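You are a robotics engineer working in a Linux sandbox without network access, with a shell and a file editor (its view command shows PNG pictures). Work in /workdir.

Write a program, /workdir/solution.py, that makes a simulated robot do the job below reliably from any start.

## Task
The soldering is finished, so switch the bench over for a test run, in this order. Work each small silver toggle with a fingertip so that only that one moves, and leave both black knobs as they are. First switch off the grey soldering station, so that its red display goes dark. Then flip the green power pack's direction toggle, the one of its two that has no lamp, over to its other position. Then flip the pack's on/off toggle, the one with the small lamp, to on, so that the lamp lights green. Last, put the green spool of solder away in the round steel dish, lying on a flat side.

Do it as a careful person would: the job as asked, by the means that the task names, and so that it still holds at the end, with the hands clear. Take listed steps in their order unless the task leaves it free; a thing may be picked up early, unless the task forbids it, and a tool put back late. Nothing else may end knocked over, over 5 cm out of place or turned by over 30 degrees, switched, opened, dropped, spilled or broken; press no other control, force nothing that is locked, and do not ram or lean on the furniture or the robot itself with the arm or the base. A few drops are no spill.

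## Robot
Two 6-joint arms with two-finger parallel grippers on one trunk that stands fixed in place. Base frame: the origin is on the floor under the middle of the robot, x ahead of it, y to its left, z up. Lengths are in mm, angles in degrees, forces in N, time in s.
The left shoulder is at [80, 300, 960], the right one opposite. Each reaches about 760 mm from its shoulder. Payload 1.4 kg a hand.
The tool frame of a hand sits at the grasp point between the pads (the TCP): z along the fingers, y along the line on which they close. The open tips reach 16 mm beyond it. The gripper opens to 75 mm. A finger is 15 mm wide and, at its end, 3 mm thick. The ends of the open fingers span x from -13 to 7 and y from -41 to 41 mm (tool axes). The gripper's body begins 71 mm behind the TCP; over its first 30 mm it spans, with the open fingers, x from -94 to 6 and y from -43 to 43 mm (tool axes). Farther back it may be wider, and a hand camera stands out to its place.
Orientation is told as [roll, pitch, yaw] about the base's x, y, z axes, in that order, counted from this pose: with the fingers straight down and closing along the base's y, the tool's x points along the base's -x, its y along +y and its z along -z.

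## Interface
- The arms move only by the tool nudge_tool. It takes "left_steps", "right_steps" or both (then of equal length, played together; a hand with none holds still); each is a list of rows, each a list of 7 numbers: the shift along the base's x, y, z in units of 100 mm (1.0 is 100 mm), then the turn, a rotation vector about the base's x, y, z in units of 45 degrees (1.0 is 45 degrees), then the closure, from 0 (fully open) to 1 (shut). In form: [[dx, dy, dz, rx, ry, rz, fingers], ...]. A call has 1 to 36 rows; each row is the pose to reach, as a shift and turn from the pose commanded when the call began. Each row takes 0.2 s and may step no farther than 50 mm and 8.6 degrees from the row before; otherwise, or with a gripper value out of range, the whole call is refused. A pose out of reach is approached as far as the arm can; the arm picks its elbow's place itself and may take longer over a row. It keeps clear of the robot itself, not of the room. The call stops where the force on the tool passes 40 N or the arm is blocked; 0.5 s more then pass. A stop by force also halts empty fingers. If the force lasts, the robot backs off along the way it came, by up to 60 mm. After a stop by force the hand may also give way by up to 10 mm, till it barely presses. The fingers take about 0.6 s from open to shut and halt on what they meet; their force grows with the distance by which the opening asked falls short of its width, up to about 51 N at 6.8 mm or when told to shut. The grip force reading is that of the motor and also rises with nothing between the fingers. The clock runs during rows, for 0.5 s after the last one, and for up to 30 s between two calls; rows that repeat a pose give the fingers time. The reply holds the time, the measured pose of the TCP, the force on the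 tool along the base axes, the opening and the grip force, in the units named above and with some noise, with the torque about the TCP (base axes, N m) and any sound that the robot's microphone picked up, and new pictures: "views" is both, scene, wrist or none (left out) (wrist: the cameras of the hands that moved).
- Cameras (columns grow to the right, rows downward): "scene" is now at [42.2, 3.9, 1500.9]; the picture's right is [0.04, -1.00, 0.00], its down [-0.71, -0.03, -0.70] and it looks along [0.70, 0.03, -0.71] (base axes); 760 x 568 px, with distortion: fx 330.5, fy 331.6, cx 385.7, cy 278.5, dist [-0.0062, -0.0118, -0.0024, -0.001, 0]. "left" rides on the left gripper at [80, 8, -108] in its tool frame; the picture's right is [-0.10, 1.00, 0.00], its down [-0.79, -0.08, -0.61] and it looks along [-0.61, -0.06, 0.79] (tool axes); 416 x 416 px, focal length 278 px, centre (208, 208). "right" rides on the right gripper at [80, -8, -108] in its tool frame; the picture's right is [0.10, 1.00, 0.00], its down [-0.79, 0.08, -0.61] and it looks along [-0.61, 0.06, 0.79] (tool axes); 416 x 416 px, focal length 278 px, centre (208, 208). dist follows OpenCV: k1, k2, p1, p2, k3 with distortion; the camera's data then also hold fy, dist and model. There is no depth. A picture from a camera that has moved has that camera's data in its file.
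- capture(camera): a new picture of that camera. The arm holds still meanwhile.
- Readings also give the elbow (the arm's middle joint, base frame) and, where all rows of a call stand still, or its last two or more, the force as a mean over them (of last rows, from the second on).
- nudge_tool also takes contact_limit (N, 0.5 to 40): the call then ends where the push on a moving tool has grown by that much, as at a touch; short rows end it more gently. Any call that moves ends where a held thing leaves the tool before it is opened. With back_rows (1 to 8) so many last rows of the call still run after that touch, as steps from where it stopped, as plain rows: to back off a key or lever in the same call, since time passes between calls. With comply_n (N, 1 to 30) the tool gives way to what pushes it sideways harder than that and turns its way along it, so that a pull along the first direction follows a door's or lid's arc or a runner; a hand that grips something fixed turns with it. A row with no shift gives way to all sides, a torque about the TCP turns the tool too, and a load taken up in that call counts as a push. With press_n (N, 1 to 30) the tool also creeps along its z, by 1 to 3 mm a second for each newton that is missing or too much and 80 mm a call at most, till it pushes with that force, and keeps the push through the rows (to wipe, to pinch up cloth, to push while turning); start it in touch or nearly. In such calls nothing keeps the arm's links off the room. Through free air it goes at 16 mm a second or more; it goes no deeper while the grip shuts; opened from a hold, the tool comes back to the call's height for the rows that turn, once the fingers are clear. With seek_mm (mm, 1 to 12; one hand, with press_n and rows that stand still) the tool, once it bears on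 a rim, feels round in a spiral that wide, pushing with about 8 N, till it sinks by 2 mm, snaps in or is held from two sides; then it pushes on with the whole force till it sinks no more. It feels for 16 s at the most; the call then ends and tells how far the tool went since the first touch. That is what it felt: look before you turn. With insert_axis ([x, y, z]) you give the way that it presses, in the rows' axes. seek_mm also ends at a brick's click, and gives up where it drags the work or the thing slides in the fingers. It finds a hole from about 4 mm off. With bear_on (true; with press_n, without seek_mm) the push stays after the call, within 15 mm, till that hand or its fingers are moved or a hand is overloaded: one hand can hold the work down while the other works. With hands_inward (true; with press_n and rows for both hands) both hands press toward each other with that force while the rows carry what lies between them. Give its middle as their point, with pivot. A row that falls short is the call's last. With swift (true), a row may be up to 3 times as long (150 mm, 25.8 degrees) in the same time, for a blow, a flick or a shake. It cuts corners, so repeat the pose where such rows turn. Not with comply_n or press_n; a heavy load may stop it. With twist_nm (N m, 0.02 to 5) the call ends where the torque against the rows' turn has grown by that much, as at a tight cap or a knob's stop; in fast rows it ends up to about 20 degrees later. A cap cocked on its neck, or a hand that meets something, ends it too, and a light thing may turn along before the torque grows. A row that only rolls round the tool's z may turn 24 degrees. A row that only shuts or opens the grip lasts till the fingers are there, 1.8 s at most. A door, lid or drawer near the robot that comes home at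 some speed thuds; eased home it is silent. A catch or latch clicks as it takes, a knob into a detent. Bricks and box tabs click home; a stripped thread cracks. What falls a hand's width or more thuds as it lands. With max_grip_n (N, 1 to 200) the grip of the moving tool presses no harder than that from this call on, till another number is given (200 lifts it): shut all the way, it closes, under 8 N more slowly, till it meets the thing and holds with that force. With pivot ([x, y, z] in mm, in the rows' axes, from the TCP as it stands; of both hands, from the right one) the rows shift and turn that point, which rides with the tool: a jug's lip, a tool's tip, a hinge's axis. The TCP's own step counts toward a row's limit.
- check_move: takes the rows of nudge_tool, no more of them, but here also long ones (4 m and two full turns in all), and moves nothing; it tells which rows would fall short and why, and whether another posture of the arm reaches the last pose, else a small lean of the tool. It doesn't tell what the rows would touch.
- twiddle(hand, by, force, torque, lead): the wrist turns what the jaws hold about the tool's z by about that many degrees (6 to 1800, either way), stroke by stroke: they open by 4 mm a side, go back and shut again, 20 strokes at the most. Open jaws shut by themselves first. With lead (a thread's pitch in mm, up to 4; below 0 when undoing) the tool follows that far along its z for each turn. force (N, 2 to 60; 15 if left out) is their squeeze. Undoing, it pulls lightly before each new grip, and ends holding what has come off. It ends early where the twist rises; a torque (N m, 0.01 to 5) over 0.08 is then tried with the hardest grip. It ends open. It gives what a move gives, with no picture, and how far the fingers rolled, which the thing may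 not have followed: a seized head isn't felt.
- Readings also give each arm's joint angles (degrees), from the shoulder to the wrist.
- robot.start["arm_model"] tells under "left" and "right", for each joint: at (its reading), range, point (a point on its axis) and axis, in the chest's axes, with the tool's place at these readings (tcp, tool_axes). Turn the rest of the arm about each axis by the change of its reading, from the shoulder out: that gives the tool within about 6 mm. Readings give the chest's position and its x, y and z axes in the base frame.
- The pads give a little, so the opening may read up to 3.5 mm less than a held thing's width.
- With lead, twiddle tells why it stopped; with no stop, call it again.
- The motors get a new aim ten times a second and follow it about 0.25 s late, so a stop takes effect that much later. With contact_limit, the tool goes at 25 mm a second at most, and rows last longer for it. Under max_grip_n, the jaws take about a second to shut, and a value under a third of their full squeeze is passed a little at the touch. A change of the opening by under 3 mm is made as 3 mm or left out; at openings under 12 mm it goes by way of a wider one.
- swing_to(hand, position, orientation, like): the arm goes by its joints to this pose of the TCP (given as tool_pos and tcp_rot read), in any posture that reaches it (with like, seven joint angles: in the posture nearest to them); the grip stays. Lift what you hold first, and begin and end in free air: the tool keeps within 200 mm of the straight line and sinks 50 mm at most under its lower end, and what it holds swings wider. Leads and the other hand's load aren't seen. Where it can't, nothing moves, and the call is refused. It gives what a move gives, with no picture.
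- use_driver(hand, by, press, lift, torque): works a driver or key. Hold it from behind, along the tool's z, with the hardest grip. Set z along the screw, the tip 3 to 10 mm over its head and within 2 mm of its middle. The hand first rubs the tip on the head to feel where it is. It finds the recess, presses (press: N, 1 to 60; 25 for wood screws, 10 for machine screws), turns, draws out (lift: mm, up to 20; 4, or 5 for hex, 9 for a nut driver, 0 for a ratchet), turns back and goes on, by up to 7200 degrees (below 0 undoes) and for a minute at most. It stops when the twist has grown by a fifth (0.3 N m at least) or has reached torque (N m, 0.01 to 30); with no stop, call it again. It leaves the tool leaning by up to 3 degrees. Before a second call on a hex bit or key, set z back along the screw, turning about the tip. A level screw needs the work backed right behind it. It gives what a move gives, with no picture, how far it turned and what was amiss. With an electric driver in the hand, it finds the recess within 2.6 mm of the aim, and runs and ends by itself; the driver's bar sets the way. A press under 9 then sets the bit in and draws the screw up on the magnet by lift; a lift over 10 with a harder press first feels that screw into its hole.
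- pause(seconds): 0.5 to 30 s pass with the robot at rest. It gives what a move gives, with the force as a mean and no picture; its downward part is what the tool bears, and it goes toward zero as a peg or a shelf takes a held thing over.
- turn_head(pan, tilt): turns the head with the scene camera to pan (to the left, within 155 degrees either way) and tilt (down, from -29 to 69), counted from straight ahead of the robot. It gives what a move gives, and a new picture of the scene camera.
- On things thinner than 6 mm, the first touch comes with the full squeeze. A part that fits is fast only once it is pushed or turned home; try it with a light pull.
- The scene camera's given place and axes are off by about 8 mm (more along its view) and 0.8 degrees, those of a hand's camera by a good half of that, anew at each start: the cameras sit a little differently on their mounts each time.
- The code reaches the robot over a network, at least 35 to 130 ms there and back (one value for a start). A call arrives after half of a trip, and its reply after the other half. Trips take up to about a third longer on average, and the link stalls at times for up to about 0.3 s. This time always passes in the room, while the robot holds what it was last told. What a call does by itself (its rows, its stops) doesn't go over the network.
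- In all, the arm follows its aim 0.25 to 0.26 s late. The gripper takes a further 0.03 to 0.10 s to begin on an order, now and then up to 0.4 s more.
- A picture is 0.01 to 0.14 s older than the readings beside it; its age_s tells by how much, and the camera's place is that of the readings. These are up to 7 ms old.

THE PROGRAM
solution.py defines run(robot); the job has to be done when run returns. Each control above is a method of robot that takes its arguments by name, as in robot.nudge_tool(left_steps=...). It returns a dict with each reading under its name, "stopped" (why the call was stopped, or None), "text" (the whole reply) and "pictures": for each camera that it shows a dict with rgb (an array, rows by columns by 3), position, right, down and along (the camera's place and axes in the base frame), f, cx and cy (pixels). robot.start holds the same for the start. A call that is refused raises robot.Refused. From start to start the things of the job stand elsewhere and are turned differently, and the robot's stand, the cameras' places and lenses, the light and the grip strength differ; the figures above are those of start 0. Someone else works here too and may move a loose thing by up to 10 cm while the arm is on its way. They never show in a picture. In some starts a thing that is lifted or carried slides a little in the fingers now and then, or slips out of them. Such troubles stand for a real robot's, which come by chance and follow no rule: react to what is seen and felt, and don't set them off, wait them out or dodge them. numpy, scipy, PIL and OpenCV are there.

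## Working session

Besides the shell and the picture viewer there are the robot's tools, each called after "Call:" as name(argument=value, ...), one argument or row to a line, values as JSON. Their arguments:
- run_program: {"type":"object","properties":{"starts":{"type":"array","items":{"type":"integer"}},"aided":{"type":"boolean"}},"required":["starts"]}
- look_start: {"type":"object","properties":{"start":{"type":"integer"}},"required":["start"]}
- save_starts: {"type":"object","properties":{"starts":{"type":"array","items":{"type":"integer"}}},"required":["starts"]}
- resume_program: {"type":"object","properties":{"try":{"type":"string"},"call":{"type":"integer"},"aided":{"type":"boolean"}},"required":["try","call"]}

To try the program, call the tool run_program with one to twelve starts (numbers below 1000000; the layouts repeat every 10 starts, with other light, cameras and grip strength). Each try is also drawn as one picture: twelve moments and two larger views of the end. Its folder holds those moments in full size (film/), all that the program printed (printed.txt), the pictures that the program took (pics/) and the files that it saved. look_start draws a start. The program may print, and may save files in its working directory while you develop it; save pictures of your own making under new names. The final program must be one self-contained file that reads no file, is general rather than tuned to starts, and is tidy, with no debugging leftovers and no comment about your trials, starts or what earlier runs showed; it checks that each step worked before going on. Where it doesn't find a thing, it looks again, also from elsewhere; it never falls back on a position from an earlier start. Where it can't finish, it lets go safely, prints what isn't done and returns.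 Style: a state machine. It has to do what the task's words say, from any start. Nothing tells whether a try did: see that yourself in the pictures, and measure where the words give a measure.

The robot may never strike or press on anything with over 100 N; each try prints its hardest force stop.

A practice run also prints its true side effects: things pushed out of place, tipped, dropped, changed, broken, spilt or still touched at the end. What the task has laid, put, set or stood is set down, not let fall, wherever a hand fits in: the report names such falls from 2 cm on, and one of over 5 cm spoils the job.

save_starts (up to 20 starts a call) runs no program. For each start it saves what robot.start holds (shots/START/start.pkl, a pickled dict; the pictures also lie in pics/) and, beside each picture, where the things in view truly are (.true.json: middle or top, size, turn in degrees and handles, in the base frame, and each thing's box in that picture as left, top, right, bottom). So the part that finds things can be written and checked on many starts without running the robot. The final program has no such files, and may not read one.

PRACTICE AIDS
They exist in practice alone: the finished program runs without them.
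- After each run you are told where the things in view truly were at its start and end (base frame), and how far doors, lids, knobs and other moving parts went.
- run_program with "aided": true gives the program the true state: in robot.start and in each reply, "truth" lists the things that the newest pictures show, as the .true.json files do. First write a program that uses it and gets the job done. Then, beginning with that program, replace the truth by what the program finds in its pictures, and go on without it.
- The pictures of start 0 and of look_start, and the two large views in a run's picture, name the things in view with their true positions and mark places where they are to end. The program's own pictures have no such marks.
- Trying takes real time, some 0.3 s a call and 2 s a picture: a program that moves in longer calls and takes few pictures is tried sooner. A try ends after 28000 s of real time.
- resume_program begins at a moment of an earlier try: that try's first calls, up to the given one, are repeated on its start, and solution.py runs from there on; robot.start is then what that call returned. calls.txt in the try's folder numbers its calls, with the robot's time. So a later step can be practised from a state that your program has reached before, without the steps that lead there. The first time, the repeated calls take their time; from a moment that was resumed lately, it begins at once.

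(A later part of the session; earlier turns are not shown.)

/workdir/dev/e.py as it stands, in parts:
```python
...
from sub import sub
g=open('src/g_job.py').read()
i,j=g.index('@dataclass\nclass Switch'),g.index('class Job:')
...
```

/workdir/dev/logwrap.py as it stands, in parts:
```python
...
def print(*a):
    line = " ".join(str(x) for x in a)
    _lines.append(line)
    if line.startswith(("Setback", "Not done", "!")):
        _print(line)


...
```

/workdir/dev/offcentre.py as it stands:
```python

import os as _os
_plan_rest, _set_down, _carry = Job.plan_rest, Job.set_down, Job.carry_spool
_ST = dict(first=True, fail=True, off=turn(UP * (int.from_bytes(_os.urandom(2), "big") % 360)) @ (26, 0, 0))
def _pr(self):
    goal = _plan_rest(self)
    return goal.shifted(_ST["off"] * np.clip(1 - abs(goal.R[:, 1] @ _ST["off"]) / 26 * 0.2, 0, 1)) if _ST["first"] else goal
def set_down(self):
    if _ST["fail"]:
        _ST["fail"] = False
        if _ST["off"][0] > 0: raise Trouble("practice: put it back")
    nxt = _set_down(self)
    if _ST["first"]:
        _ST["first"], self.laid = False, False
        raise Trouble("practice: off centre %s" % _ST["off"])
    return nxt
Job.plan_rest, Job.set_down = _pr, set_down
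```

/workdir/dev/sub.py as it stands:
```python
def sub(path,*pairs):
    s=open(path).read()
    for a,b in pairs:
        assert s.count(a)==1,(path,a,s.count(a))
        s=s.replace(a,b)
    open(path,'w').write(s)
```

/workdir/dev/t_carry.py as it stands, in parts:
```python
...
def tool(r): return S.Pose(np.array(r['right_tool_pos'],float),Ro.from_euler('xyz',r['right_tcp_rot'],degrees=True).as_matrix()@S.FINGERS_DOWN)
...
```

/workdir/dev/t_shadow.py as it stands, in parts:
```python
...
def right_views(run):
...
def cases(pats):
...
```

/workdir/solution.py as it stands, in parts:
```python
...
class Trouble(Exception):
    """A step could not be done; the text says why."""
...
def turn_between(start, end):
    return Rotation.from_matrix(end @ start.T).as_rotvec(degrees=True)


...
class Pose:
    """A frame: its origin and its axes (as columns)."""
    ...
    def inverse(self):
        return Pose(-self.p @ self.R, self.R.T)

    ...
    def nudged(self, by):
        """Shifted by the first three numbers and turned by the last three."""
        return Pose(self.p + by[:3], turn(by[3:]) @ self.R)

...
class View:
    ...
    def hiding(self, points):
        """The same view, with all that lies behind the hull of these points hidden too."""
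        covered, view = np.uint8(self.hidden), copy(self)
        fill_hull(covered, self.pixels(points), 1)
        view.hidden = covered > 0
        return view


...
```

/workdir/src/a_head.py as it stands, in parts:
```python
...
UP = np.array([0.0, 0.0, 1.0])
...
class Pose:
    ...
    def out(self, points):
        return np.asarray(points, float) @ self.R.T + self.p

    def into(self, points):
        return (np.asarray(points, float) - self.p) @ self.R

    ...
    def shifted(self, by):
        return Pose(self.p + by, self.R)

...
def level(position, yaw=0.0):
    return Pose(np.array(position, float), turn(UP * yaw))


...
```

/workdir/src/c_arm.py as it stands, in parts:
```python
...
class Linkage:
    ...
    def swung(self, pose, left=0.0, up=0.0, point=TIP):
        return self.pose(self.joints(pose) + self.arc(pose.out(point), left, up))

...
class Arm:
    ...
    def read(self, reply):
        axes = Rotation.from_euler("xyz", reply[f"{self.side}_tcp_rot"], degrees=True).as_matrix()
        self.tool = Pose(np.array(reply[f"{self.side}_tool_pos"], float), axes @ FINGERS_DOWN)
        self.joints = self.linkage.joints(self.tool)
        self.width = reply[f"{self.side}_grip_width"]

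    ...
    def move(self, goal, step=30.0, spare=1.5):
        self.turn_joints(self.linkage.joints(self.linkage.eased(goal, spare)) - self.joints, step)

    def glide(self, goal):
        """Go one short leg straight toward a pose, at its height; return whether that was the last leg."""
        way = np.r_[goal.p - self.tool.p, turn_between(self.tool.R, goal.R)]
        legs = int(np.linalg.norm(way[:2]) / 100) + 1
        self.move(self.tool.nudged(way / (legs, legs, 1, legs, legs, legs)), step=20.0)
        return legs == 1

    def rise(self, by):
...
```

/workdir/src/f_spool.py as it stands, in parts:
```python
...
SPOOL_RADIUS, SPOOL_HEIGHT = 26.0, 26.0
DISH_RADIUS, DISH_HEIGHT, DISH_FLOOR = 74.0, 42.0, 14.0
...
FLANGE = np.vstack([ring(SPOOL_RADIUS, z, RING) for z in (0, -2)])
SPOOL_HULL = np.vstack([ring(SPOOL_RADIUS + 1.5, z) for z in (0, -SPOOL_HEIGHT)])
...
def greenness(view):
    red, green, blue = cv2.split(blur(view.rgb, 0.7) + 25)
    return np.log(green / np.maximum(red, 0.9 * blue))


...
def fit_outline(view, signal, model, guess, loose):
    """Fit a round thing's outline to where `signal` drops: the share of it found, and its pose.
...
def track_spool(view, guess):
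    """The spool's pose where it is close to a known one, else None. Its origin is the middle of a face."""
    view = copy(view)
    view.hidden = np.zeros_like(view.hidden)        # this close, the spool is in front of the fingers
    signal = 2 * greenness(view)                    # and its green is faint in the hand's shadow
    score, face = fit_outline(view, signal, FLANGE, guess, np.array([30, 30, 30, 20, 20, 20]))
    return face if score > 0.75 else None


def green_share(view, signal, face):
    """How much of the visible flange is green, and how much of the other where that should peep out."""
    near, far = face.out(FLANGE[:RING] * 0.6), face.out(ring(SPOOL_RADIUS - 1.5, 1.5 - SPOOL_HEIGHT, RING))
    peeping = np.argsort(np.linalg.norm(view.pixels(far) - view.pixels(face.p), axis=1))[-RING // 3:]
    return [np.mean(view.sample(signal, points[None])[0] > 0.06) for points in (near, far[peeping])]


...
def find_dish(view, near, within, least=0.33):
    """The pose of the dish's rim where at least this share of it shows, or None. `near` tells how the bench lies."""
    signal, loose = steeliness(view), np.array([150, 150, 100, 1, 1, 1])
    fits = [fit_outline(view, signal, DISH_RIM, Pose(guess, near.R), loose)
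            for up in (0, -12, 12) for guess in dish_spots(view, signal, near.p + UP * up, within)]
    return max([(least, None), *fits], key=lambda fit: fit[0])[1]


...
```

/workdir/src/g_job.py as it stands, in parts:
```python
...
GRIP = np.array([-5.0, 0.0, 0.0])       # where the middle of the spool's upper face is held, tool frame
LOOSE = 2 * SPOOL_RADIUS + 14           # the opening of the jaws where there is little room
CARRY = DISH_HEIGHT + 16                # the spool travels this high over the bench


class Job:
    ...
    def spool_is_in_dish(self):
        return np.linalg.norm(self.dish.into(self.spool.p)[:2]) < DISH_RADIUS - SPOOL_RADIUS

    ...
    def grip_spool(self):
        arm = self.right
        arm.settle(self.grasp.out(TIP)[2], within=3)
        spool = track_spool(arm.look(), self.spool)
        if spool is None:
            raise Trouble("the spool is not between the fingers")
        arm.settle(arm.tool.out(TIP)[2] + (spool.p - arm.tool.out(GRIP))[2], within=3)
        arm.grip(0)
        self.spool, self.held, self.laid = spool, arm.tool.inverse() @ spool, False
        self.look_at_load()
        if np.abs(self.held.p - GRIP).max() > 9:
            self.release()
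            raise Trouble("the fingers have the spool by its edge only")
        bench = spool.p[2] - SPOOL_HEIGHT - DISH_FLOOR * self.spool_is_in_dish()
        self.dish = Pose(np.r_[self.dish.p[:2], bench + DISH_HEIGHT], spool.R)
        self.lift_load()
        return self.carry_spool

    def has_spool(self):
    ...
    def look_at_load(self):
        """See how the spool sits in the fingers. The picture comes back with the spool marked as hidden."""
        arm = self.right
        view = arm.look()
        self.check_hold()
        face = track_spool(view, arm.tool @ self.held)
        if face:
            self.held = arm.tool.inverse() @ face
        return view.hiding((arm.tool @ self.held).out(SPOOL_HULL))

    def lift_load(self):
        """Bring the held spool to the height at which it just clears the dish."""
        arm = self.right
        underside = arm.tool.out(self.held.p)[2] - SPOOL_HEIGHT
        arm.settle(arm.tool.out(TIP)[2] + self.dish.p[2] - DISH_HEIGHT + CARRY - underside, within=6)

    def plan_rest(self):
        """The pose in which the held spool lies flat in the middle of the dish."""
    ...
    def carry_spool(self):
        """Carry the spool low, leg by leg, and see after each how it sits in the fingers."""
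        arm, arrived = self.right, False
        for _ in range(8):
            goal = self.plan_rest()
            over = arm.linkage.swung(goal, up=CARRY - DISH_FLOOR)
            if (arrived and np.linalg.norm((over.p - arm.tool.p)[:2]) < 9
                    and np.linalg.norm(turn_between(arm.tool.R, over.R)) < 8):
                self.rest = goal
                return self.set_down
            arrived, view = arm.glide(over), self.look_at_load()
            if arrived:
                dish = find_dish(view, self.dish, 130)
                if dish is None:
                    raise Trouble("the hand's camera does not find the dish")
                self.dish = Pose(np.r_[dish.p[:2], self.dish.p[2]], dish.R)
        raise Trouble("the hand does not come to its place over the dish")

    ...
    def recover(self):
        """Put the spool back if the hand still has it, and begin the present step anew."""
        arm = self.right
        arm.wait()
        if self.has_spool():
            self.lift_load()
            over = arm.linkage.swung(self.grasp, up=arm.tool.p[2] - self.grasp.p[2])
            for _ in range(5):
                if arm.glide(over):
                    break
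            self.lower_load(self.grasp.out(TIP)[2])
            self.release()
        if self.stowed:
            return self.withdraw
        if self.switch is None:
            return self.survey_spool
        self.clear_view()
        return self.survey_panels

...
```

```bash
cd /workdir && for d in runs/*/; do [ -f $d/debug.txt ] && grep -q "track" $d/debug.txt && echo "$(basename $d): $(awk '/STATE grip_spool/{printf "| "} /track/{ $1="";$2="";$3=""; gsub(/ +/," "); printf "%s;", $0} /left the tool/{printf " SLIP"}' $d/debug.txt)"; done | cut -c1-230 | tail -90
```

```text
014_start2: |  [ 1.2 -2.5 -1.4] [ 1.6 -2.1 57.2]; [-6.6 6.1 0.8] [ 1.4 -2. 57.2]; [-3.5 -0.6 1. ] [-4.3 -3. 57.1]; [ 3.1 0. -0.9] [-3.6 -2.8 57.1];
014_start3: |  [ 3.6 -0.9 -0.7] [ 5.5 -1.6 57. ]; [-1.3 2.6 -0.5] [ 5.1 -1.2 57.1]; [-1.4 -0.7 0.7] [ 0.2 -2.3 57.3];
014_start6: |  [ 1.3 0. -0.3] [ 0.3 1.1 57.3]; [ 3.6 -2.5 0.2] [ 0.4 1.7 57.3]; [ 1.7 1. -0.2] [-6.4 -0.2 56.9]; [ 0.2 -0.2 0. ] [-6.2 -0.5 57. ];
015_start20: |  [-2.5 -8.8 -2.3] [-5. -0.3 57.1]; [-1.3 6.8 1.1] [-4.7 -0.2 57.1]; [-0.7 -0.2 0.1] [-10.1 -2.3 56.4];
015_start22: |  [ 2.9 -8.1 0.2] [ 1.4 -3.1 57.2]; [-8. 9.3 2.3] [ 1.3 -1.2 57.3]; [-0.3 0. 0.2] [-5. -2.9 57. ]; [-0.9 -0.5 0.3] [-4.3 -2.7 57.1];
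015_start23: |  [ 3.1 -0.1 0.9] [ 5.1 -1.8 57. ]; [-1.8 0.8 0.1] [ 4.9 -1.3 57.1]; [-1.6 -1.5 0.9] [ 1.7 -5.4 57. ];
015_start24: |  [ 1. -3. 0.2] [ 0.1 -3.2 57.2]; [-1.6 3.7 1.3] [ 1.2 -2.9 57.2]; [ 1.4 0.6 -0.1] [-5.9 -7. 56.6];
015_start25: |  [-4. -8.1 -2.6] [-3.4 -3. 57.1]; [-1.2 9.5 0.4] [-3.1 -3.6 57.1]; [ 0.6 0.5 -0.2] [-9.5 -6. 56.2]; [-0.4 -0.2 0.2] [-7.8 -6.7 56.4];
016_start20: |  [ 6.5 -5. -2.2] 75.1; [ 4.6 0.4 -5.4] 49.3; [ 5.1 0.2 -6.1] 49.3;
016_start21: |  [3.2 0.7 0.7] 75.0; [ 4.9 0.8 -1.4] 49.5; [ 4.6 1. -1.3] 49.5;
016_start22: |  [-0.9 -7.2 3.7] 74.9; [ 6.1 0.4 -1.4] 49.7; [ 5.9 0.3 -1.4] 49.7; [ 6.7 0.3 -2.3] 49.7; [ 6.9 0.4 -2.7] 49.7;
016_start23: |  [-3.4 -3.3 4.9] 75.0; [-2.4 0.6 1.1] 49.8; [-2.2 0.2 0.3] 49.8;
019_start1001: |  [-1.5 4. 4. ] 75.0; [-1.3 0.5 3.9] 50.4; [-1.7 0.4 4.4] 50.4; [-1.5 0.5 4.1] 50.4;
020_start1000: |  [ 5.4 -6.1 -0.1] 75.0; [ 4.5 0.5 -5.8] 49.3; [ 5.1 0.2 -7.1] 49.3; [ 5.4 0.5 -6.9] 49.3;
020_start1002: |  [-1.4 -6.1 -1. ] 75.0; [ 5.3 0.5 -5. ] 49.4; [ 4.9 0.5 -4.4] 49.4;
020_start1003: |  [-1.1 -1.8 0.4] 75.0; [-0.8 0.5 0.7] 49.6; [ 1. 0. -1.5] 49.6;
020_start1004: |  [-1. -4.2 0.2] 75.0; [-2.2 0.6 -0.2] 49.9; [-3.3 0.8 0.5] 49.9; [-2.7 0.6 -0.5] 49.9;
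020_start1005: |  [ 8.3 -8.4 1.3] 75.0; [ 7.1 0.3 -3.5] 49.1; [ 7.3 0.3 -4. ] 49.1; [ 6.7 0.6 -3.1] 49.1;
020_start1006: |  [ 5.7 -11.5 -1.8] 75.1; [ 6.9 -0.2 -4.7] 49.2; [10.1 1.1 -8.8] 49.2; [ 9.3 0.4 -7.7] 49.2;
020_start1007: |  [ 0.5 -1.7 3. ] 75.0; [1.2 0.2 0.9] 50.0; [ 1.8 -0.4 -1.3] 50.0;
020_start1008: |  None 74.9;|  [-2.6 11.6 0.2] 74.9; [-0.6 0.4 -1.6] 49.5; [ 0.5 0.3 -3.4] 49.5; [ 0.2 0.4 -2.8] 49.5;
021_start1000: |  [0.1 4.7 1.8] 75.0; [0.9 0.5 0.2] 49.8; [-2. 0.3 4. ] 49.8; [-0.9 0.7 2.3] 49.8;
021_start1002: |  [-2.7 -2.8 1.4] 75.0; [ 1.3 0.2 -0.6] 49.6; SLIP|  [-3.2 -3.6 0.7] 74.8; [ 1.5 0.6 -0.2] 49.8; [ 1.9 0.4 -0.8] 49.8;
021_start1005: |  [-1. -4.4 3.9] 75.0; [ 0.3 0.6 -2.3] 49.8; [ 0.3 0.5 -2.6] 49.8; [ 0.2 0.3 -2.9] 49.8;
021_start1006: |  [ 1.9 -0. 2.1] 75.1; [0.8 1.4 3.2] 50.0; [2. 3.6 2. ] 50.0;|  [-2.4 3.1 -0.7] 74.7; [-1.9 3.5 3.8] 49.6; [-1.4 3.5 3.9] 49.6; [-1.5 3.5 3.9] 49.6;
021_start1008: |  [-5.2 2.1 3. ] 74.9; [-3.3 0.6 0.9] 49.5; [-3.7 0.9 0.8] 49.5;
021_start1009: |  [ 1.8 -0.8 0.1] 74.9; [ 3.2 0.3 -1.5] 49.4; [ 4.1 0.1 -3. ] 49.4; [ 3.4 0.4 -2.1] 49.4;
022_start1005: |  [ 2.3 -3.2 2.9] 75.0;|  [-1.1 -1.9 -1. ] 75.0; [-2.3 0.1 -0.3] 49.8; [-2.7 0.5 0.7] 49.8;
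022_start1009: |  [ 2.8 0.9 -0.3] 74.9; [ 3.7 0.5 -1.2] 49.7; [ 4.4 0.4 -2.4] 49.4; [ 4.3 0.2 -2.3] 49.4;
023_start1008: |  [-3.2 0.7 1.7] 74.9; [-0.3 0.4 -1.5] 49.5; [ 0.1 0.4 -2.5] 49.5;
023_start1009: |  [ 5.7 -0.9 2.2] 74.9; [ 4.1 0.3 -3.8] 49.4; [ 4.3 0.1 -4.4] 49.4; [ 3.8 0.1 -3.8] 49.4;
026_start1005: |  [ 3.8 -1.1 -3.1] 75.0; [ 4.9 0.7 -3.7] 49.4; [ 5.7 -0. -5.3] 49.4; [ 5.8 -0.2 -5.3] 49.4;
026_start1008:  SLIP SLIP|  [-1.9 1.2 2.6] 74.9; [ 2.5 0.7 -0.1] 49.5; [ 4.3 0.2 -3.1] 49.5; [ 4.2 0.3 -3.1] 49.5;
027_start1008: |  [-0.6 1.8 2. ] 74.5; [ 0.9 0.5 -0.2] 49.5; [ 2. 0.4 -2. ] 49.5; [ 1.2 0.7 -0.9] 49.5;
028_start26: |  [0.1 0.4 0.4] 75.0; [ 0.4 0.2 -1.4] 50.0; [ 0.1 -0.1 -1.2] 50.0; [-0.8 0.2 -0.6] 50.0;
028_start32: |  [-1.3 -3.9 3.4] 74.9; [ 3.7 0.1 -0.2] 49.5; [ 5.6 0.4 -3. ] 49.5; [ 4.9 0.6 -2.1] 49.5;
029_start27: |  [-2. -0.5 3. ] 74.9; [-0.5 0.7 1.1] 49.9; [-0.5 0.8 0.9] 49.9;
029_start28: |  [-3.1 2.3 4.5] 75.0; [-2. 0.3 3.3] 50.2; [-1.5 0.3 0.7] 49.6;
029_start29: |  [2.7 0.8 3.9] 75.1; [ 2.3 -0.1 -1.1] 49.6; [ 2. 0. -0.9] 49.6; [ 2.7 -0.1 -1.6] 49.6;
029_start30: |  [-2.3 5.3 -0.3] 74.8; [ 0.5 0.8 -0.1] 49.6; [-0. 0.7 0.4] 49.6; [ 2.5 -0.4 -3.4] 49.6;
029_start31: |  [-2.9 4.6 1.6] 75.0; [-2.3 0.2 1.3] 50.1; [-1.7 0.2 0.4] 50.1; [-1.8 0.2 0.6] 50.1;
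029_start33: |  [-1.5 -1.7 0.4] 75.0; [-1.5 0.4 0.7] 49.6; [-0.8 0.1 -0.3] 49.6;
029_start34: |  [-2.2 -3.6 1.4] 75.0; [-1.5 0.1 0.2] 50.0; [-1.5 0.4 0.1] 50.0; [-1.2 0.4 -0.4] 50.0;
029_start35: |  [-2.9 -6.8 0.4] 75.1; [-3.4 0.1 -0. ] 50.0; [-3. 0.1 -0.8] 50.0; [-2.6 -0. -1.5] 50.0;
029_start36: |  [-1.2 3.4 -0.5] 74.5; [-2.8 0.3 -0.1] 50.0; [-2.2 0.4 -1.7] 50.0; [-2.2 0.5 -1.4] 50.0;
029_start37: |  [-3.8 -1.3 1. ] 75.1; [-3.4 0.1 0.7] 49.7; [-2.7 0.6 -0.7] 49.7;
029_start38: |  [-3.4 2.3 3.2] 75.0; [-2.1 0.5 1.8] 49.9; [-2. 0.6 1.3] 49.9; [-2. 0.6 1.3] 49.9;
029_start39: |  [-0.8 -2.8 3. ] 74.9; [0.1 0.4 3.5] 49.9; [1.2 0.3 2. ] 49.9;
030_start36: |  [1.8 2.9 4. ] 75.0; [-2. 0.6 0.2] 50.2; [-2. 0.3 -0.8] 50.2; [-1.8 0.4 -0.6] 50.2;
031_start40: |  [-1.1 4. 0.3] 75.0; [ 1.2 -0.1 -2.3] 49.4; [ 0.6 0.1 -1.5] 49.4; [ 2.5 -0. -4. ] 49.4;
031_start41: |  [-1.5 2.1 -0.2] 75.1; [-0.7 0.5 -1.1] 49.7; [-1. 0.6 -0.6] 49.7;
031_start42: |  [-2. -4.1 1.7] 74.5; [ 4. 0.6 -2.5] 49.3; SLIP SLIP|  [-2.2 -2.8 4.7] 75.0; [0.2 0.3 2.2] 50.1; [-0.1 0.3 2.7] 50.1; [0.2 0.1 2.2] 50.1;
031_start43: |  [ 0.4 -0.9 2.5] 75.0; [0.5 0.5 2.7] 50.2; [1.3 0.4 1.6] 50.2;
031_start44: |  [-0.4 -5.5 3.5] 75.0; [ 3.6 0.4 -0.2] 49.9; SLIP SLIP|  [-0.6 -2.1 1. ] 74.8; [ 2.5 0.3 -1.6] 49.7; [ 1.3 0.4 -0.7] 49.7;
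031_start45: |  [ 1.3 -2.4 2.9] 75.0; [ 2.3 2.8 -2.6] 53.5; [-0.2 0.2 -1.2] 49.6; [-0.3 0.1 -1.2] 49.6;
031_start46: |  [ 0.8 3.3 -0.4] 75.0; [-0.1 0.1 -1.7] 49.8; [-0.4 0.5 -2. ] 49.8; [ 1. 0.2 -3.6] 49.8;
031_start47: |  [-3.1 -1.3 4. ] 75.0; [-2.1 0.7 2.8] 50.2; [-3.1 0.8 4. ] 50.2; [-2.3 0.6 3.1] 50.2;
031_start48: |  [-3.6 3.5 2.3] 74.9; [-2.1 0.7 0.9] 49.8; [-1.3 1. -0.5] 49.8; [-2.3 1. 0.4] 49.8;
031_start49: |  [ 3.4 -1.2 1.1] 75.0; [4.1 0.4 0.3] 49.9; SLIP SLIP|  [-0.5 -3.1 -0.1] 74.8; [ 0.5 0.7 -0.6] 49.7; SLIP SLIP|  [0.7 0.6 1.7] 74.5; [1.9 0.3 0. ] 49.7; [ 3.2 0.1 -1.8] 49.8; [ 2.5 0.1 -1. ] 49.8;
031_start52: |  [-3.7 -4.7 1.7] 75.0; [ 0.6 -0. -2.3] 49.2; [ 1.4 -0.1 -3.3] 49.2; [ 0.7 -0.2 -2.4] 49.2;
031_start56: |  [-0.6 1.5 1. ] 75.0; [-3. 0.6 1.6] 50.2; [-2.4 0.3 -0.1] 50.2; [-2.8 0.2 0.3] 50.2;
032_start50: |  [3.2 2.3 1.3] 75.0; [ 4.5 0.7 -3. ] 49.3; [ 3.7 0.4 -2.3] 49.3; [ 5.5 0.5 -4.3] 49.3;
032_start51: |  [-0.7 -0. 0.4] 75.0; [ 0.8 0.5 -1.6] 49.4; [ 1.7 0.4 -2.9] 49.4;
032_start53: |  [-1.8 -0.3 2.1] 75.1; [-1.3 0.1 1.6] 50.0; [-0.7 0.1 0.5] 50.0; [-0.9 0.2 0.9] 50.0;
032_start54: |  [-2.6 -3.4 2.9] 75.0; [-0.3 0.5 1. ] 50.2; [5.2 0.5 6.7] 50.4; [4.6 0.3 7.4] 50.4;
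032_start62: |  [-3.3 -3.1 0.3] 75.0; [ 1.8 0.1 -3. ] 49.3; [ 2.9 -0.3 -4.7] 49.3; [ 2.4 0.2 -4. ] 49.3;
032_start72: |  [-2.2 -2.7 3.4] 75.0; [ 2.8 0.5 -0.2] 49.8; [ 3.8 0.2 -1.5] 49.8; [ 3.5 0.5 -1.4] 49.8;
032_start82: |  [-2. -1.4 3.1] 74.8; [ 2.3 0.5 -0.3] 49.8; [1.2 0.2 1.1] 49.8; [ 2.5 0.1 -0.7] 49.8;
033_start42: |  [-3. -4.5 -0.2] 74.5; [ 3.6 0.2 -3.2] 49.3; [ 2.4 0.1 -1.6] 49.3; [ 3.2 0.2 -2.8] 49.3;
033_start51: |  [-0.8 -0.2 4. ] 75.0; [-0.2 0.4 -0.2] 49.8; SLIP SLIP|  [-2.7 1.2 3.5] 74.8; [-0.9 0.4 1.4] 50.0; SLIP SLIP|  [-0.6 3.4 2.1] 74.5; [ 1.3 0.2 -0.3] 49.8; [ 1.7 0.4 -1. ] 49.8; [ 2. 0.2 -1.4] 49.8;
033_start52: |  [-1.7 -1. 2.4] 74.8; [-0.9 0.4 3.2] 49.9; [0.7 0.4 1. ] 49.9; [0.9 0.2 0.8] 49.9;
033_start82: |  [-3.4 -3.8 2.8] 75.0; [ 2.7 0.4 -0. ] 49.5; [ 3.3 0.5 -0.8] 49.5; [ 2.9 0.4 -0.7] 49.5;
038_start218287: |  [ 1.1 -0.7 2.3] 65.9; None 50.6; [-3.4 0.5 7. ] 50.6;
039_start218287: |  [-0.3 -0.8 1. ] 74.9; [ 0.2 -0.2 0.4] 49.9; [ 1.3 -0. -0.9] 49.9; [ 1.4 -0.3 -1. ] 49.9; [ 1.7 0. -2.2] 49.9; [ 0.6 0.1 -0.4] 49.9;
039_start3302: |  [-3. -4.4 1.7] 74.8; [ 1.6 0.2 -1.4] 49.5; [ 3.8 -0.4 -4.2] 49.5; [ 3.5 -0.1 -3.9] 49.5; [ 3.7 -0.1 -4.3] 49.5; [ 3.5 0.1 -4.1] 49.5;
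039_start52621: |  [2.7 1.7 2.3] 75.1; [ 2.4 0.2 -0.3] 49.6; [ 3.2 0.2 -1.3] 49.6; [ 2.9 0.4 -1. ] 49.6; [ 2.8 0.3 -1. ] 49.6;
039_start988: |  [-2.1 1.4 5. ] 74.9; [-1. 0.4 1.1] 49.9; [-0.6 0.3 0.5] 49.9; [-0.6 0.3 0.5] 49.9; [-0.9 0.3 0.5] 49.9; [-1.9 0.5 1.7] 49.9;
040_start0: |  [ 2.6 -1.6 0.6] 75.0; [ 2. 0.7 -0.4] 50.1; [1.4 0.3 0.5] 50.1; [0.9 0.8 0.8] 50.1; [ 1.2 0.2 -0.1] 50.1; [-1.3 0.9 3.3] 50.1;|  [ 1.8 -0.6 -0.1] 75.0; [ 5.5 0.5 -1.3] 49.8; [ 5.6 0.4 -1.5] 49.8; [ 5.8 0.3 -1.9] 49.8
040_start1: |  [-2.7 1.4 3.1] 74.9; [-1.2 0.4 2.3] 50.2; [-1.4 0.2 0. ] 49.8; [-0.9 0.2 -0.6] 49.8; [-1.4 0.2 0. ] 49.8;|  [2.2 3.8 1.9] 74.5; [2.8 0.2 1.5] 49.8; [3.9 0.3 0. ] 49.8; [2.9 0.4 1.2] 49.8; [3.1 0.3 0.9] 49.8;|  None 
040_start3: |  [-2.9 -1.3 1.5] 75.1; [-0.6 0.2 -0.9] 49.7; [-0.6 0.3 -1.2] 49.7; [ 0.2 0. -2.4] 49.7;
040_start5: |  [ 1.2 -2.4 1.6] 74.9; [0.1 0.2 1.1] 49.9; [-0.1 0.4 1.2] 49.9; [ 1. 0.3 -0.3] 49.9; [0.2 0.1 0.7] 49.9; [ 1.7 -0.2 -1.5] 49.9;|  [ 3.5 -5.6 -2. ] 65.8; [ 4.1 -0.1 -3.4] 49.4; [ 4. 0.2 -2.9] 49.4;
040_start8: |  [-1.2 1.6 4.2] 75.0; [-2.8 0.4 0.3] 49.5; [-1.5 0.4 -1.3] 49.5; [-1.5 0.4 -1.3] 49.5; [-1. 0.1 -2.1] 49.5; [-1.1 0.2 -1.9] 49.5;|  [-1.2 -0.1 3.1] 74.5; [2. 0.4 0.6] 49.5; [ 3.7 0.1 -1.8] 49.5; [ 4. 0.2 -2.2] 49.5; 
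040_start9: |  [0.3 0.9 2.1] 75.1; [1.6 0.1 0.5] 50.0; [ 2.1 0.2 -0.1] 50.0; [ 3.1 0.1 -1.4] 50.0; [ 2.5 -0.1 -0.8] 50.0; [ 2.5 -0.1 -0.8] 50.0;|  [3.6 0.7 0.9] 65.9; [4.9 0.3 0.5] 50.0; [ 5.3 0.2 -0.1] 50.0;
041_start0: |  [-1.2 -4.6 -0.9] 75.0; [ 0.2 0.6 -3. ] 49.3; [ 2.1 -0. -5.2] 49.3; SLIP SLIP|  None 74.5;|  [5. 2.9 1.9] 75.0; [ 5.3 0.3 -3.5] 49.6; [ 5.2 -0. -3.1] 49.6; [ 4.3 0.5 -1.6] 49.6;|  [ 3.6 -0.2 -0.5] 75.0; [0.6 0.2 1.4]
041_start1: |  [-2.1 2.1 5.1] 74.9; [-4.1 0.4 0.7] 49.8; [-3.4 0.4 -0.2] 49.8; [-1.1 -0.6 -3. ] 49.8; [-0.5 -0.8 -3.7] 49.8;|  [0.8 4.3 1.2] 74.9; [1.7 0.2 0.4] 49.8; None 50.2; None 50.2;|  [-0.1 3.3 3.3] 74.9; [-0.9 0.4 0.2] 49.
041_start11: |  [-0.9 1.8 3.2] 75.0; [ 1.4 -0. 0.2] 49.8; [ 2.4 0. -1.3] 49.8; [ 2.1 0.1 -1. ] 49.8; [ 2.3 -0. -1.2] 49.8;|  [ 0.6 3.5 -1.6] 65.7; [ 1.4 0.2 -2.2] 49.4; [ 3.3 0.1 -4.4] 49.4;
041_start21: |  [ 1.2 3.2 -0.4] 75.0; [ 2. 0.5 -1.4] 49.5; [ 3.8 0.4 -3.7] 49.5; [ 3.8 0.2 -3.9] 49.5; [ 3.9 0.2 -4. ] 49.5;|  [ 1.1 5.3 -1.9] 66.0; [ 2. 0.2 -2.8] 49.5; [ 3.3 0.3 -4.2] 49.5;
```

```bash
cd /workdir && ls -t dev/*.py | head -5; cat dev/t_indish.py; sed -n 80,140p dev/logwrap.py
```

```text
dev/t_shadow2.py
dev/t_shadow.py
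dev/offcentre.py
dev/t_track3.py
dev/t_glare.py
import sys,pickle,numpy as np,time
sys.path.insert(0,'.')
import solution as S
from solution import *
from itertools import product
from builtins import print
start=pickle.load(open('shots/218287/start.pkl','rb'))
lk=Linkage(start,'right'); print(lk.range)
dishes=[(554,-100),(570,-175),(553,-203),(570,-75),(518,-57)]
def gap(points,dish,floor):
    x,y,z=dish.into(points).T
    to_wall=np.abs(np.hypot(x,y)-DISH_RADIUS+3-np.clip(z,-25,0)*0.4)-3
    return np.hypot(np.maximum(to_wall,0),np.maximum(z,0)).min()
for width,up in ((75,0),(66,0),(66,5)):
  cloud=np.vstack([finger_points(width,np.arange(0,71,10)),body_points(width)])
  print('width',width,'up',up)
  for d in dishes[:4]:
    dish=level((*d,892.))
    for off in (15,25,32):
        row=[]
        for a in range(-180,180,45):
            p=np.array([d[0]+off*np.cos(np.radians(a)),d[1]+off*np.sin(np.radians(a)),890.+up]); b=lk.bearing(p)
            best=(-9,0,0)
            for aside,dip in product(range(-120,121,10),range(52,91,4)):
                t=tool_at(p,hand_axes(b+aside,dip,0),GRIP); r,room=lk.spare(t)
                if r>6 and room>3: best=max(best,(gap(t.out(cloud),dish,0),aside,dip))
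            row.append('%4.1f/%4d/%2d'%best)
        print(d,off,' '.join(row))
_after(_G, "find_panel", lambda r, v, p, g, t: (r and note("pose", p.name, r.p, r.R), print("  pic", _npic(), "pose", _show(r), r and track_panel(v, p, r, 2)[0] if _G.get("DEEP") else "")))
_after(_G, "calibrate", lambda r, arm: (note("mount", arm.side, arm.mount.p, arm.mount.R), print("  mount", arm.mount.p)))
_after(_G, "plan_stroke", lambda r, lk, *a: print("  plan", r.width, r.posture, np.array(lk.spare(r.tool)), "progress", r.progress(JOB.left.tool)))
_after(Stroke, "will_catch", lambda r, s, t: print("  low", s.progress(t), r))
_after(_G, "lean_of", lambda r, *a: print("  lean", r))
_after(_G, "green_spots", lambda r, *a: print("  spots", r))
_after(_G, "find_spool", lambda r, *a: print("  pic", _npic(), "spool", _show(r)))
_after(_G, "find_tail", lambda r, *a: print("  tail", r))
_after(_G, "track_spool", lambda r, *a: print("  pic", _npic(), "track", r and JOB.right.tool.into(r.p) - GRIP, JOB.right.width))
_after(_G, "find_dish", lambda r, *a, **k: print("  pic", _npic(), "dish", _show(r)))
_after(_G, "choose_pose", lambda r, lk, *a: print("  choose", r and (r.p, np.array([np.degrees(np.arcsin(-r.R[2, 2])), *lk.spare(r), np.degrees(np.arctan2(r.R[1, 2], r.R[0, 2]))])), "at", JOB.right.tool.p))
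_after(Arm, "push", lambda r, arm, **k: print("  push", k, arm.tool.out(TIP) if arm.side == "right" else JOB.stroke.progress(arm.tool), r[arm.side + "_wrist_force"], "click" * ("click" in r["text"])))
_after(Arm, "grip", lambda r, arm, w, **k: print("  grip", w, arm.width))


def run(robot):
    try:
        _run(_Logged(robot))
    finally:
        open("debug.txt", "w").write("\n".join(_lines) + "\n")
        _pickle.dump(LOG, open("log.pkl", "wb"))
```

```bash
cd /workdir && cat dev/t_shadow2.py; echo ------; cat dev/t_shadow.py
```

```text
import sys; sys.path.insert(0,'dev')
from t_shadow import *
rng=np.random.default_rng(0); L=np.array([30,30,30,20,20,20]); res={g:[] for g in (1,1.5,2)}; fp={g:[] for g in res}
for run,k,v,guess,arm,old in cases(['040*','038*','039*','033*','032*']):
    g=greenness(v); out={}
    for gain in res:
        s,f=fit_outline(v,g*gain,FLANGE,guess,L); out[gain]=(s,arm.tool.into(f.p)-GRIP); res[gain].append(s)
    if out[1][0]<0.75 or np.linalg.norm(out[1][1]-out[2][1])>1.5: print(run,k,*['%.2f %s'%o for o in out.values()],sep=' | ')
print({g:(np.min(s),np.percentile(s,10),len(s)) for g,s in res.items()})
# views without the spool at the grip
for run in sorted(glob.glob('runs/040*')+glob.glob('runs/033*')):
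    txt=open(run+'/debug.txt').read(); tr={int(m) for m in re.findall(r'pic (\d+) track',txt)}
    for k,v,arm in right_views(run):
        if k in tr: continue
        guess=level(arm.tool.out(GRIP)); g=greenness(v)
        for gain in res: fp[gain].append(fit_outline(v,g*gain,FLANGE,guess,L)[0])
print({g:(np.sort(s)[-6:].round(2).tolist(),len(s)) for g,s in fp.items()})
------
import sys,pickle,glob,re; sys.path.insert(0,'.')
exec(''.join(open(f).read() for f in sorted(glob.glob('src/[a-g]_*.py'))))
np.set_printoptions(precision=1,suppress=True,linewidth=200)
def right_views(run):
    log=pickle.load(open(run+'/log.pkl','rb'))
    class R: start=log[0][2]
    arm=Arm(R,'right'); k=-1
    for n,kw,r in log[1:]:
        if n=='note':
            a=r['note']
            if a[0]=='mount' and a[1]=='right': arm.mount=Pose(a[2],a[3])
            continue
        if n!='capture' and 'right_tool_pos' in r: arm.read(r)
        for c,p in r.get('pictures',{}).items():
            k+=1
            if c=='right': yield k,View(p,arm.balance,arm.tool@arm.mount),arm
def cases(pats):
    for run in sorted(sum([glob.glob('runs/'+a) for a in pats],[])):
        txt=open(run+'/debug.txt').read()
        tr={int(m[0]):m[1] for m in re.findall(r'pic (\d+) track (None|\[[^\]]*\])',txt)}
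        sp={int(m[0]):(eval(m[1]),eval(m[2])) for m in re.findall(r'pic (\d+) spool \(array\((\[[^\]]*\])\), array\((\[[^\]]*\])\)',txt)}
        last=None; held=None
        for k,v,arm in right_views(run):
            if k in sp: last=Pose(np.array(sp[k][0]),turn(sp[k][1])); held=None
            if k in tr:
                guess=last if held is None else arm.tool@held
                yield run[5:],k,v,guess,arm,tr[k]
                if tr[k]!='None': guess=Pose(arm.tool.out(GRIP+np.array(tr[k][1:-1].split(),float)),guess.R)
                held=arm.tool.inverse()@guess
if __name__=='__main__':
    ims=[]
    for run,k,v,guess,arm,old in cases(['040*','038*']):
        g=greenness(v); s,f=fit_outline(v,g,FLANGE,guess,np.array([30,30,30,20,20,20]))
        if s<0.75: print(run,k,round(s,2),arm.tool.into(f.p)-GRIP,old,'green %.2f'%np.median(v.sample(g,guess.out(FLANGE[None,:RING]*0.6))[0]))
        if s<=0.5 and len(ims)<6:
            im=cv2.cvtColor(np.uint8(np.clip((g+0.1)/0.4,0,1)*255),cv2.COLOR_GRAY2BGR); im=cv2.resize(im,None,fx=3,fy=3)
            for p in v.pixels(f.out(FLANGE)): cv2.circle(im,np.int32(p*3+1),1,(0,0,255),-1)
            ims.append(np.ascontiguousarray(im[::-1,::-1][480:900,340:860]))
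    while len(ims)<6: ims.append(ims[0]*0)
    cv2.imwrite('dev/v.png',np.vstack([np.hstack(ims[:3]),np.hstack(ims[3:6])]))
```

```bash
cd /workdir && cat > dev/t_shadow3.py <<'E'
import sys,time; sys.path.insert(0,'dev')
from t_shadow import *
L=np.array([30,30,30,20,20,20])
def multi(v,guess,gain,downs=(0,6,12)):
    g=gain*greenness(v)
    return max((fit_outline(v,g,FLANGE,guess.shifted(-UP*d),L) for d in downs),key=lambda f:f[0])
if __name__=='__main__':
  rng=np.random.default_rng(0); res={}
  t0=time.process_time(); n=0
  for run,k,v,guess,arm,old in cases(sys.argv[1:]):
    s0,f0=multi(v,guess,2); n+=1
    line='%s %d old %s | %.2f %s'%(run,k,old,s0,arm.tool.into(f0.p)-GRIP)
    bad=s0<0.8 or old=='None'
    for up in (8,15):
        s,f=multi(v,guess.shifted(UP*up),2); dz=(f.p-f0.p)[2]
        res.setdefault(up,[]).append((s,dz)); line+=' | %.2f dz %.1f'%(s,dz); bad|=(s<0.8 or abs(dz)>2)
    if bad: print(line)
  print(n,'cases cpu %.2f'%((time.process_time()-t0)/n/3))
  for up,r in res.items(): r=np.array(r); print(up,'min score %.2f'%r[:,0].min(),'max dz %.1f'%np.abs(r[:,1]).max())
E
(python3 dev/t_shadow3.py '041*' > dev/o1.txt &  python3 dev/t_shadow3.py '040*' '038*' > dev/o2.txt & python3 dev/t_shadow3.py '039*' '033*' '032*' > dev/o3.txt; wait); cat dev/o1.txt dev/o2.txt dev/o3.txt; nproc
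```

```text
041_start0 16 old None | 0.00 [ 0.5  2.  -3.6] | 0.00 dz 8.0 | 0.00 dz 15.0
041_start1 11 old [-0.5 -0.8 -3.7] | 0.89 [-4.1  0.6  0.5] | 0.89 dz 0.0 | 0.84 dz 2.0
041_start1 18 old None | 0.98 [ 7.8  0.4 16.7] | 0.98 dz -0.0 | 0.00 dz 32.1
041_start1 19 old None | 0.95 [ 8.3  0.4 15.9] | 0.98 dz -0.0 | 0.30 dz 35.8
041_start1 33 old None | 0.78 [ 4.3  0.9 -1.8] | 0.77 dz 0.2 | 0.75 dz 0.2
041_start1 39 old [ 1.7 -0.7 -2.5] | 0.83 [ 1.9 -0.7 -2.6] | 0.81 dz 0.3 | 0.77 dz 0.2
50 cases cpu 0.09
8 min score 0.00 max dz 8.0
15 min score 0.00 max dz 35.8
038_start218287 7 old None | 0.84 [-3.5  0.9  7.1] | 0.84 dz 0.0 | 0.83 dz -0.0
040_start1 28 old None | 0.92 [ 5.1  5.1 -0.3] | 0.92 dz -0.0 | 0.91 dz -0.0
040_start1 34 old None | 0.95 [ 2.2  2.8 -0.3] | 0.95 dz 0.0 | 0.95 dz -0.0
040_start1 40 old None | 0.84 [1.2 0.1 2.2] | 0.84 dz 0.1 | 0.84 dz 0.2
040_start1 46 old None | 0.83 [1.5 0.6 0.5] | 0.86 dz 0.1 | 0.83 dz 0.0
040_start1 52 old None | 0.89 [-0.3  0.4 -0.7] | 0.89 dz 0.1 | 0.89 dz 0.1
040_start1 58 old None | 0.88 [0.7 1.  1.2] | 0.86 dz 0.1 | 0.84 dz 0.0
040_start8 28 old [2.1 0.2 1.9] | 0.83 [2.  0.2 2. ] | 0.81 dz 0.0 | 0.80 dz -0.0
68 cases cpu 0.08
8 min score 0.81 max dz 0.2
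15 min score 0.80 max dz 0.3
032_start54 26 old [5.2 0.5 6.7] | 0.88 [5.3 0.6 6.6] | 0.88 dz 0.0 | 0.38 dz 13.4
039_start988 31 old [-1.9  0.5  1.7] | 0.80 [-1.2  0.3  0.8] | 0.80 dz -0.1 | 0.80 dz -0.0
70 cases cpu 0.11
8 min score 0.80 max dz 0.2
15 min score 0.38 max dz 13.4
2
```

```bash
cd /workdir && cat > dev/t_shadow4.py <<'E'
import sys,time; sys.path.insert(0,'dev')
from t_shadow3 import *
D=(0,6,12,18)
if sys.argv[1]=='true':
    r=[]
    for run,k,v,guess,arm,old in cases(['041*','040*','038*','039*','032*']):
        s,f=multi(v,guess,2,D); r.append((s,green_share(v,2*greenness(v),f)[0],np.degrees(np.arccos(min(1,f.R[:,2]@guess.R[:,2])))))
        if s<0.8 or r[-1][1]<0.9 or r[-1][2]>8: print(run,k,np.round(r[-1],2).tolist(),arm.tool.into(f.p)-GRIP,old)
    print(len(r))
else:
    fp=[]
    for run in sorted(glob.glob('runs/040*')+glob.glob('runs/033*')+glob.glob('runs/041*')):
        txt=open(run+'/debug.txt').read(); tr={int(m) for m in re.findall(r'pic (\d+) track',txt)}
        for k,v,arm in right_views(run):
            if k in tr: continue
            s,f=multi(v,level(arm.tool.out(GRIP)),2,D); fp.append(s)
            if s>0.6: print(run,k,round(s,2),'green %.2f'%green_share(v,2*greenness(v),f)[0],arm.tool.into(f.p)-GRIP)
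    print(len(fp))
E
(python3 dev/t_shadow4.py true > dev/o1.txt &  python3 dev/t_shadow4.py false > dev/o2.txt; wait); cat dev/o1.txt dev/o2.txt
```

```text
039_start988 31 [0.8, 1.0, 1.26] [-1.2  0.3  0.8] [-1.9  0.5  1.7]
041_start0 16 [0.0, 0.0, 0.0] [ 0.5  2.  -3.6] None
041_start1 33 [0.78, 1.0, 0.3] [ 4.3  0.9 -1.8] None
168
runs/033_start52 34 0.98 green 1.00 [ 12.1 -23.5  17.9]
runs/033_start82 26 1.0 green 1.00 [ 13.3 -20.5  16.6]
runs/040_start0 25 0.73 green 1.00 [15.8  0.4 -1.9]
runs/040_start0 26 0.64 green 1.00 [ 15.1  -2.5 -11.1]
runs/040_start0 27 0.66 green 1.00 [10.6 -2.9 -9.7]
runs/040_start9 14 0.72 green 1.00 [2.7 4.1 8.4]
runs/040_start9 15 0.69 green 1.00 [-10.4  -8.7  13.9]
runs/041_start0 23 0.66 green 1.00 [  5.3   1.3 -10.3]
205
```

```bash
cd /workdir && python3 - <<'E'
import sys; sys.path.insert(0,'dev')
from sub import sub
sub('src/f_spool.py',
('''    """The spool's pose where it is close to a known one, else None. Its origin is the middle of a face."""
''','''    """The pose of the spool's upper face where it is close to a known one or has slid down from it; or None."""
'''),
("""    score, face = fit_outline(view, signal, FLANGE, guess, np.array([30, 30, 30, 20, 20, 20]))
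    return face if score > 0.75 else None
""","""    fits = [fit_outline(view, signal, FLANGE, guess.shifted(-UP * slid), np.array([30, 30, 30, 20, 20, 20]))
            for slid in (0, 6, 12, 18)]
    return max([(0.7, None), *fits], key=lambda fit: fit[0])[1]
"""))
sub('src/c_arm.py',
('''    def glide(self, goal):
        """Go one short leg straight toward a pose, at its height; return whether that was the last leg."""
        way = np.r_[goal.p - self.tool.p, turn_between(self.tool.R, goal.R)]
        legs = int(np.linalg.norm(way[:2]) / 100) + 1
        self.move(self.tool.nudged(way / (legs, legs, 1, legs, legs, legs)), step=20.0)
        return legs == 1
''','''    def glide(self, goal, leg):
        """Go straight toward a pose, at its height, till whole legs are left; return whether none is."""
        way = np.r_[goal.p - self.tool.p, turn_between(self.tool.R, goal.R)]
        distance = max(np.linalg.norm(way[:2]), 20)
        share = 1 - (distance - 20) // leg * leg / distance
        self.move(self.tool.nudged(way * (share, share, 1, share, share, share)), step=20.0)
        return share == 1
'''))
sub('src/g_job.py',
('''CARRY = DISH_HEIGHT + 16                # the spool travels this high over the bench
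''','''CARRY = DISH_HEIGHT + 16                # the spool travels this high over the bench
LEG = DISH_RADIUS + SPOOL_RADIUS + 15   # and in legs this long, so that the last begins just outside the dish
'''),
('''        self.spool, self.held, self.laid = spool, arm.tool.inverse() @ spool, False
        self.look_at_load()
''','''        self.spool, self.held, self.laid = spool, arm.tool.inverse() @ spool, False
        bench = spool.p[2] - SPOOL_HEIGHT - DISH_FLOOR * self.spool_is_in_dish()
        self.dish = Pose(np.r_[self.dish.p[:2], bench + DISH_HEIGHT], spool.R)
        self.look_at_load()
'''),
('''        bench = spool.p[2] - SPOOL_HEIGHT - DISH_FLOOR * self.spool_is_in_dish()
        self.dish = Pose(np.r_[self.dish.p[:2], bench + DISH_HEIGHT], spool.R)
        self.lift_load()
        return self.carry_spool
''','''        self.lift_load(CARRY)
        return self.carry_spool
'''),
('''        if face:
            self.held = arm.tool.inverse() @ face
        return view.hiding((arm.tool @ self.held).out(SPOOL_HULL))
''','''        if face is None:
            raise Trouble("it cannot be seen how the spool sits in the fingers")
        self.held = arm.tool.inverse() @ face
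        return view.hiding(face.out(SPOOL_HULL))
'''),
('''    def lift_load(self):
        """Bring the held spool to the height at which it just clears the dish."""
''','''    def lift_load(self, height):
        """Bring the held spool to this height over the bench."""
'''),
('''DISH_HEIGHT + CARRY - underside, within=6)''','''DISH_HEIGHT + height - underside, within=4)'''),
('''        """Carry the spool low, leg by leg, and see after each how it sits in the fingers."""
        arm, arrived = self.right, False
        for _ in range(8):
            goal = self.plan_rest()
            over = arm.linkage.swung(goal, up=CARRY - DISH_FLOOR)
            if (arrived and np.linalg.norm((over.p - arm.tool.p)[:2]) < 9
                    and np.linalg.norm(turn_between(arm.tool.R, over.R)) < 8):
                self.rest = goal
                return self.set_down
            arrived, view = arm.glide(over), self.look_at_load()
            if arrived:
                dish = find_dish(view, self.dish, 130)
                if dish is None:
                    raise Trouble("the hand's camera does not find the dish")
                self.dish = Pose(np.r_[dish.p[:2], self.dish.p[2]], dish.R)
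''','''        """Carry the spool low, leg by leg. Before each, see how it sits in the fingers and make up for a slide."""
        arm, arrived = self.right, False
        for _ in range(10):
            view = self.look_at_load()
            if arrived:
                dish = find_dish(view, self.dish, 130)
                if dish is None:
                    raise Trouble("the hand's camera does not find the dish")
                self.dish = Pose(np.r_[dish.p[:2], self.dish.p[2]], dish.R)
            self.rest = self.plan_rest()
            over = arm.linkage.swung(self.rest, up=CARRY - DISH_FLOOR)
            if (arrived and np.linalg.norm((over.p - arm.tool.p)[:2]) < 9
                    and np.linalg.norm(turn_between(arm.tool.R, over.R)) < 8):
                return self.set_down
            self.lift_load(CARRY)
            arrived = arm.glide(over, LEG)
'''),
('''            self.lift_load()
            over = arm.linkage.swung(self.grasp''','''            self.lift_load(CARRY + 20)
            over = arm.linkage.swung(self.grasp'''),
('''                if arm.glide(over):''','''                if arm.glide(over, LEG):'''))
E
sh build.sh spool && cat dev/offcentre.py >> solution.py && python3 -c "import solution" && echo ok; cat runs/041_start0/debug.txt | cut -c1-140 | sed -n 8,75p
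```

```text
ok
STATE approach_spool 19.3
  mount [  85.   -10.3 -108.3]
  pic 4 spool (array([ 676.8, -262.4,  887.8]), array([-0.1, -4.3,  1.5]))
  tail -86.42447965461838
STATE hover_over_spool 31.5
  choose (array([ 673.6, -260.4,  884.5]), array([ 48.2,  12.8,  37.4, -27.6])) at [ 570.3 -252.4  993.7]
  pic 5 spool (array([ 675.5, -264.6,  885.9]), array([ 0.5, -4.6, -1.5]))
  tail -83.47682234374406
  choose (array([ 672.3, -262.7,  882.6]), array([ 48.1,  18.1,  42.3, -25.3])) at [ 680.1 -258.5  943.5]
  pic 6 spool (array([ 673.7, -267.3,  885.3]), array([ 0.3, -4.9, -1.1]))
  tail -84.09383492977345
  choose (array([ 670.6, -265.2,  881.9]), array([ 48. ,  15.7,  40.1, -29.7])) at [ 674.5 -261.1  925.2]
STATE grip_spool 40.2
  pic 7 track [-1.2 -4.6 -0.9] 75.0
  grip 0 49.3
  pic 8 track [ 0.2  0.6 -3. ] 49.3
STATE carry_spool 54.4
  choose (array([543.2, -88.5, 892.7]), array([ 46.5, 118. ,  75.7,  21.5])) at [ 672.6 -260.1  936.1]
  pic 9 track [ 2.1 -0.  -5.2] 49.3
  choose (array([545.7, -86.8, 892.4]), array([ 46.3, 116. ,  75.7,  21.5])) at [ 639.  -204.   937.5]
! stopped stopped in row 5 (right hand): the held thing left the tool; the commanded pose is now the
Setback in carry_spool: stopped in row 5 (right hand): the held thing left the tool; the commanded pose is now the measured one
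STATE recover 59.8
STATE survey_spool 60.8
STATE withdraw 60.8
  pic 10 dish (array([543.4, -88.2, 919. ]), array([-0. , -0.1, -0. ]))
  spots [array([ 613.8, -173.5,  903. ]), array([548.7, 139.5, 903. ]), array([2033.4,  -78.5,  903. ]), array([559.9,  74.5, 903. ])]
STATE approach_spool 73.8
  pic 11 spool (array([ 644.4, -180.8,  885.4]), array([ 1.1, -4.3, -1.4]))
  tail 98.82048512474825
  pic 11 dish (array([563.9, -93.6, 904.6]), array([ 1.2, -4.4, -1.4]))
STATE hover_over_spool 80.3
  choose (array([ 641.3, -178.4,  882.2]), array([ 50.9,  10.4,  34.9, -30.7])) at [ 537.9 -158.3  991.2]
  pic 12 spool (array([ 642. , -185.1,  884.1]), array([ 1.4, -4.4, -3.1]))
  tail 87.12007429729584
  pic 12 dish None
  choose (array([ 639.3, -182.4,  880.9]), array([ 49.4,   8.3,  32.4, -37.3])) at [ 645.6 -175.5  942.3]
  pic 13 spool (array([ 665.8, -202. ,  875.9]), array([6.2, 1. , 0.1]))
  tail -42.623400374918326
  pic 13 dish None
  choose (array([ 661.8, -201.3,  873. ]), array([53.2, 18.2, 42.3,  2.4])) at [ 644.  -182.7  925.5]
  pic 14 spool (array([ 640.1, -185.5,  883.4]), array([ 1.4, -4.2, -8. ]))
  tail -44.94789988904105
  pic 14 dish None
  choose (array([ 637.1, -183. ,  880.3]), array([ 51.1,  13.5,  36.8, -32.4])) at [ 665.  -199.8  912.9]
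  pic 15 spool (array([ 641.3, -183.6,  883.9]), array([ 1.3, -4.4, -3.8]))
  tail 85.40465304170166
  pic 15 dish None
  choose (array([ 638.6, -180.8,  880.6]), array([ 49.4,   7.4,  31.2, -37.9])) at [ 642.9 -183.3  932.2]
STATE grip_spool 97.5
  pic 16 track None 74.5
Setback in grip_spool: the spool is not between the fingers
STATE recover 104.3
STATE survey_spool 105.5
STATE withdraw 105.5
  pic 17 dish (array([549.3, -86.3, 909.4]), array([-0.1, -0.2,  0. ]))
  spots [array([ 621.2, -170.6,  893.4]), array([554.8, 149.8, 893.4]), array([2031.9,  -75.7,  893.4])]
STATE approach_spool 120.1
  pic 18 spool (array([ 641.9, -182.2,  885.6]), array([-0.1, -3.9,  1.8]))
  tail -47.9639900122396
  pic 18 dish (array([565.1, -96.9, 900.7]), array([ 1. , -4. ,  1.9]))
STATE hover_over_spool 126.2
  choose (array([ 639. , -179.9,  882.3]), array([ 48.8,  13. ,  37.3, -34.1])) at [ 558.2 -217.6  982.4]
  pic 19 spool (array([ 641. , -183.2,  884.3]), array([ 1.5, -4.2, -4. ]))
  tail 85.19336822625668
  pic 19 dish None
  choose None at [ 644.2 -177.5  942.4]
STATE draw_spool_nearer 131.9
```

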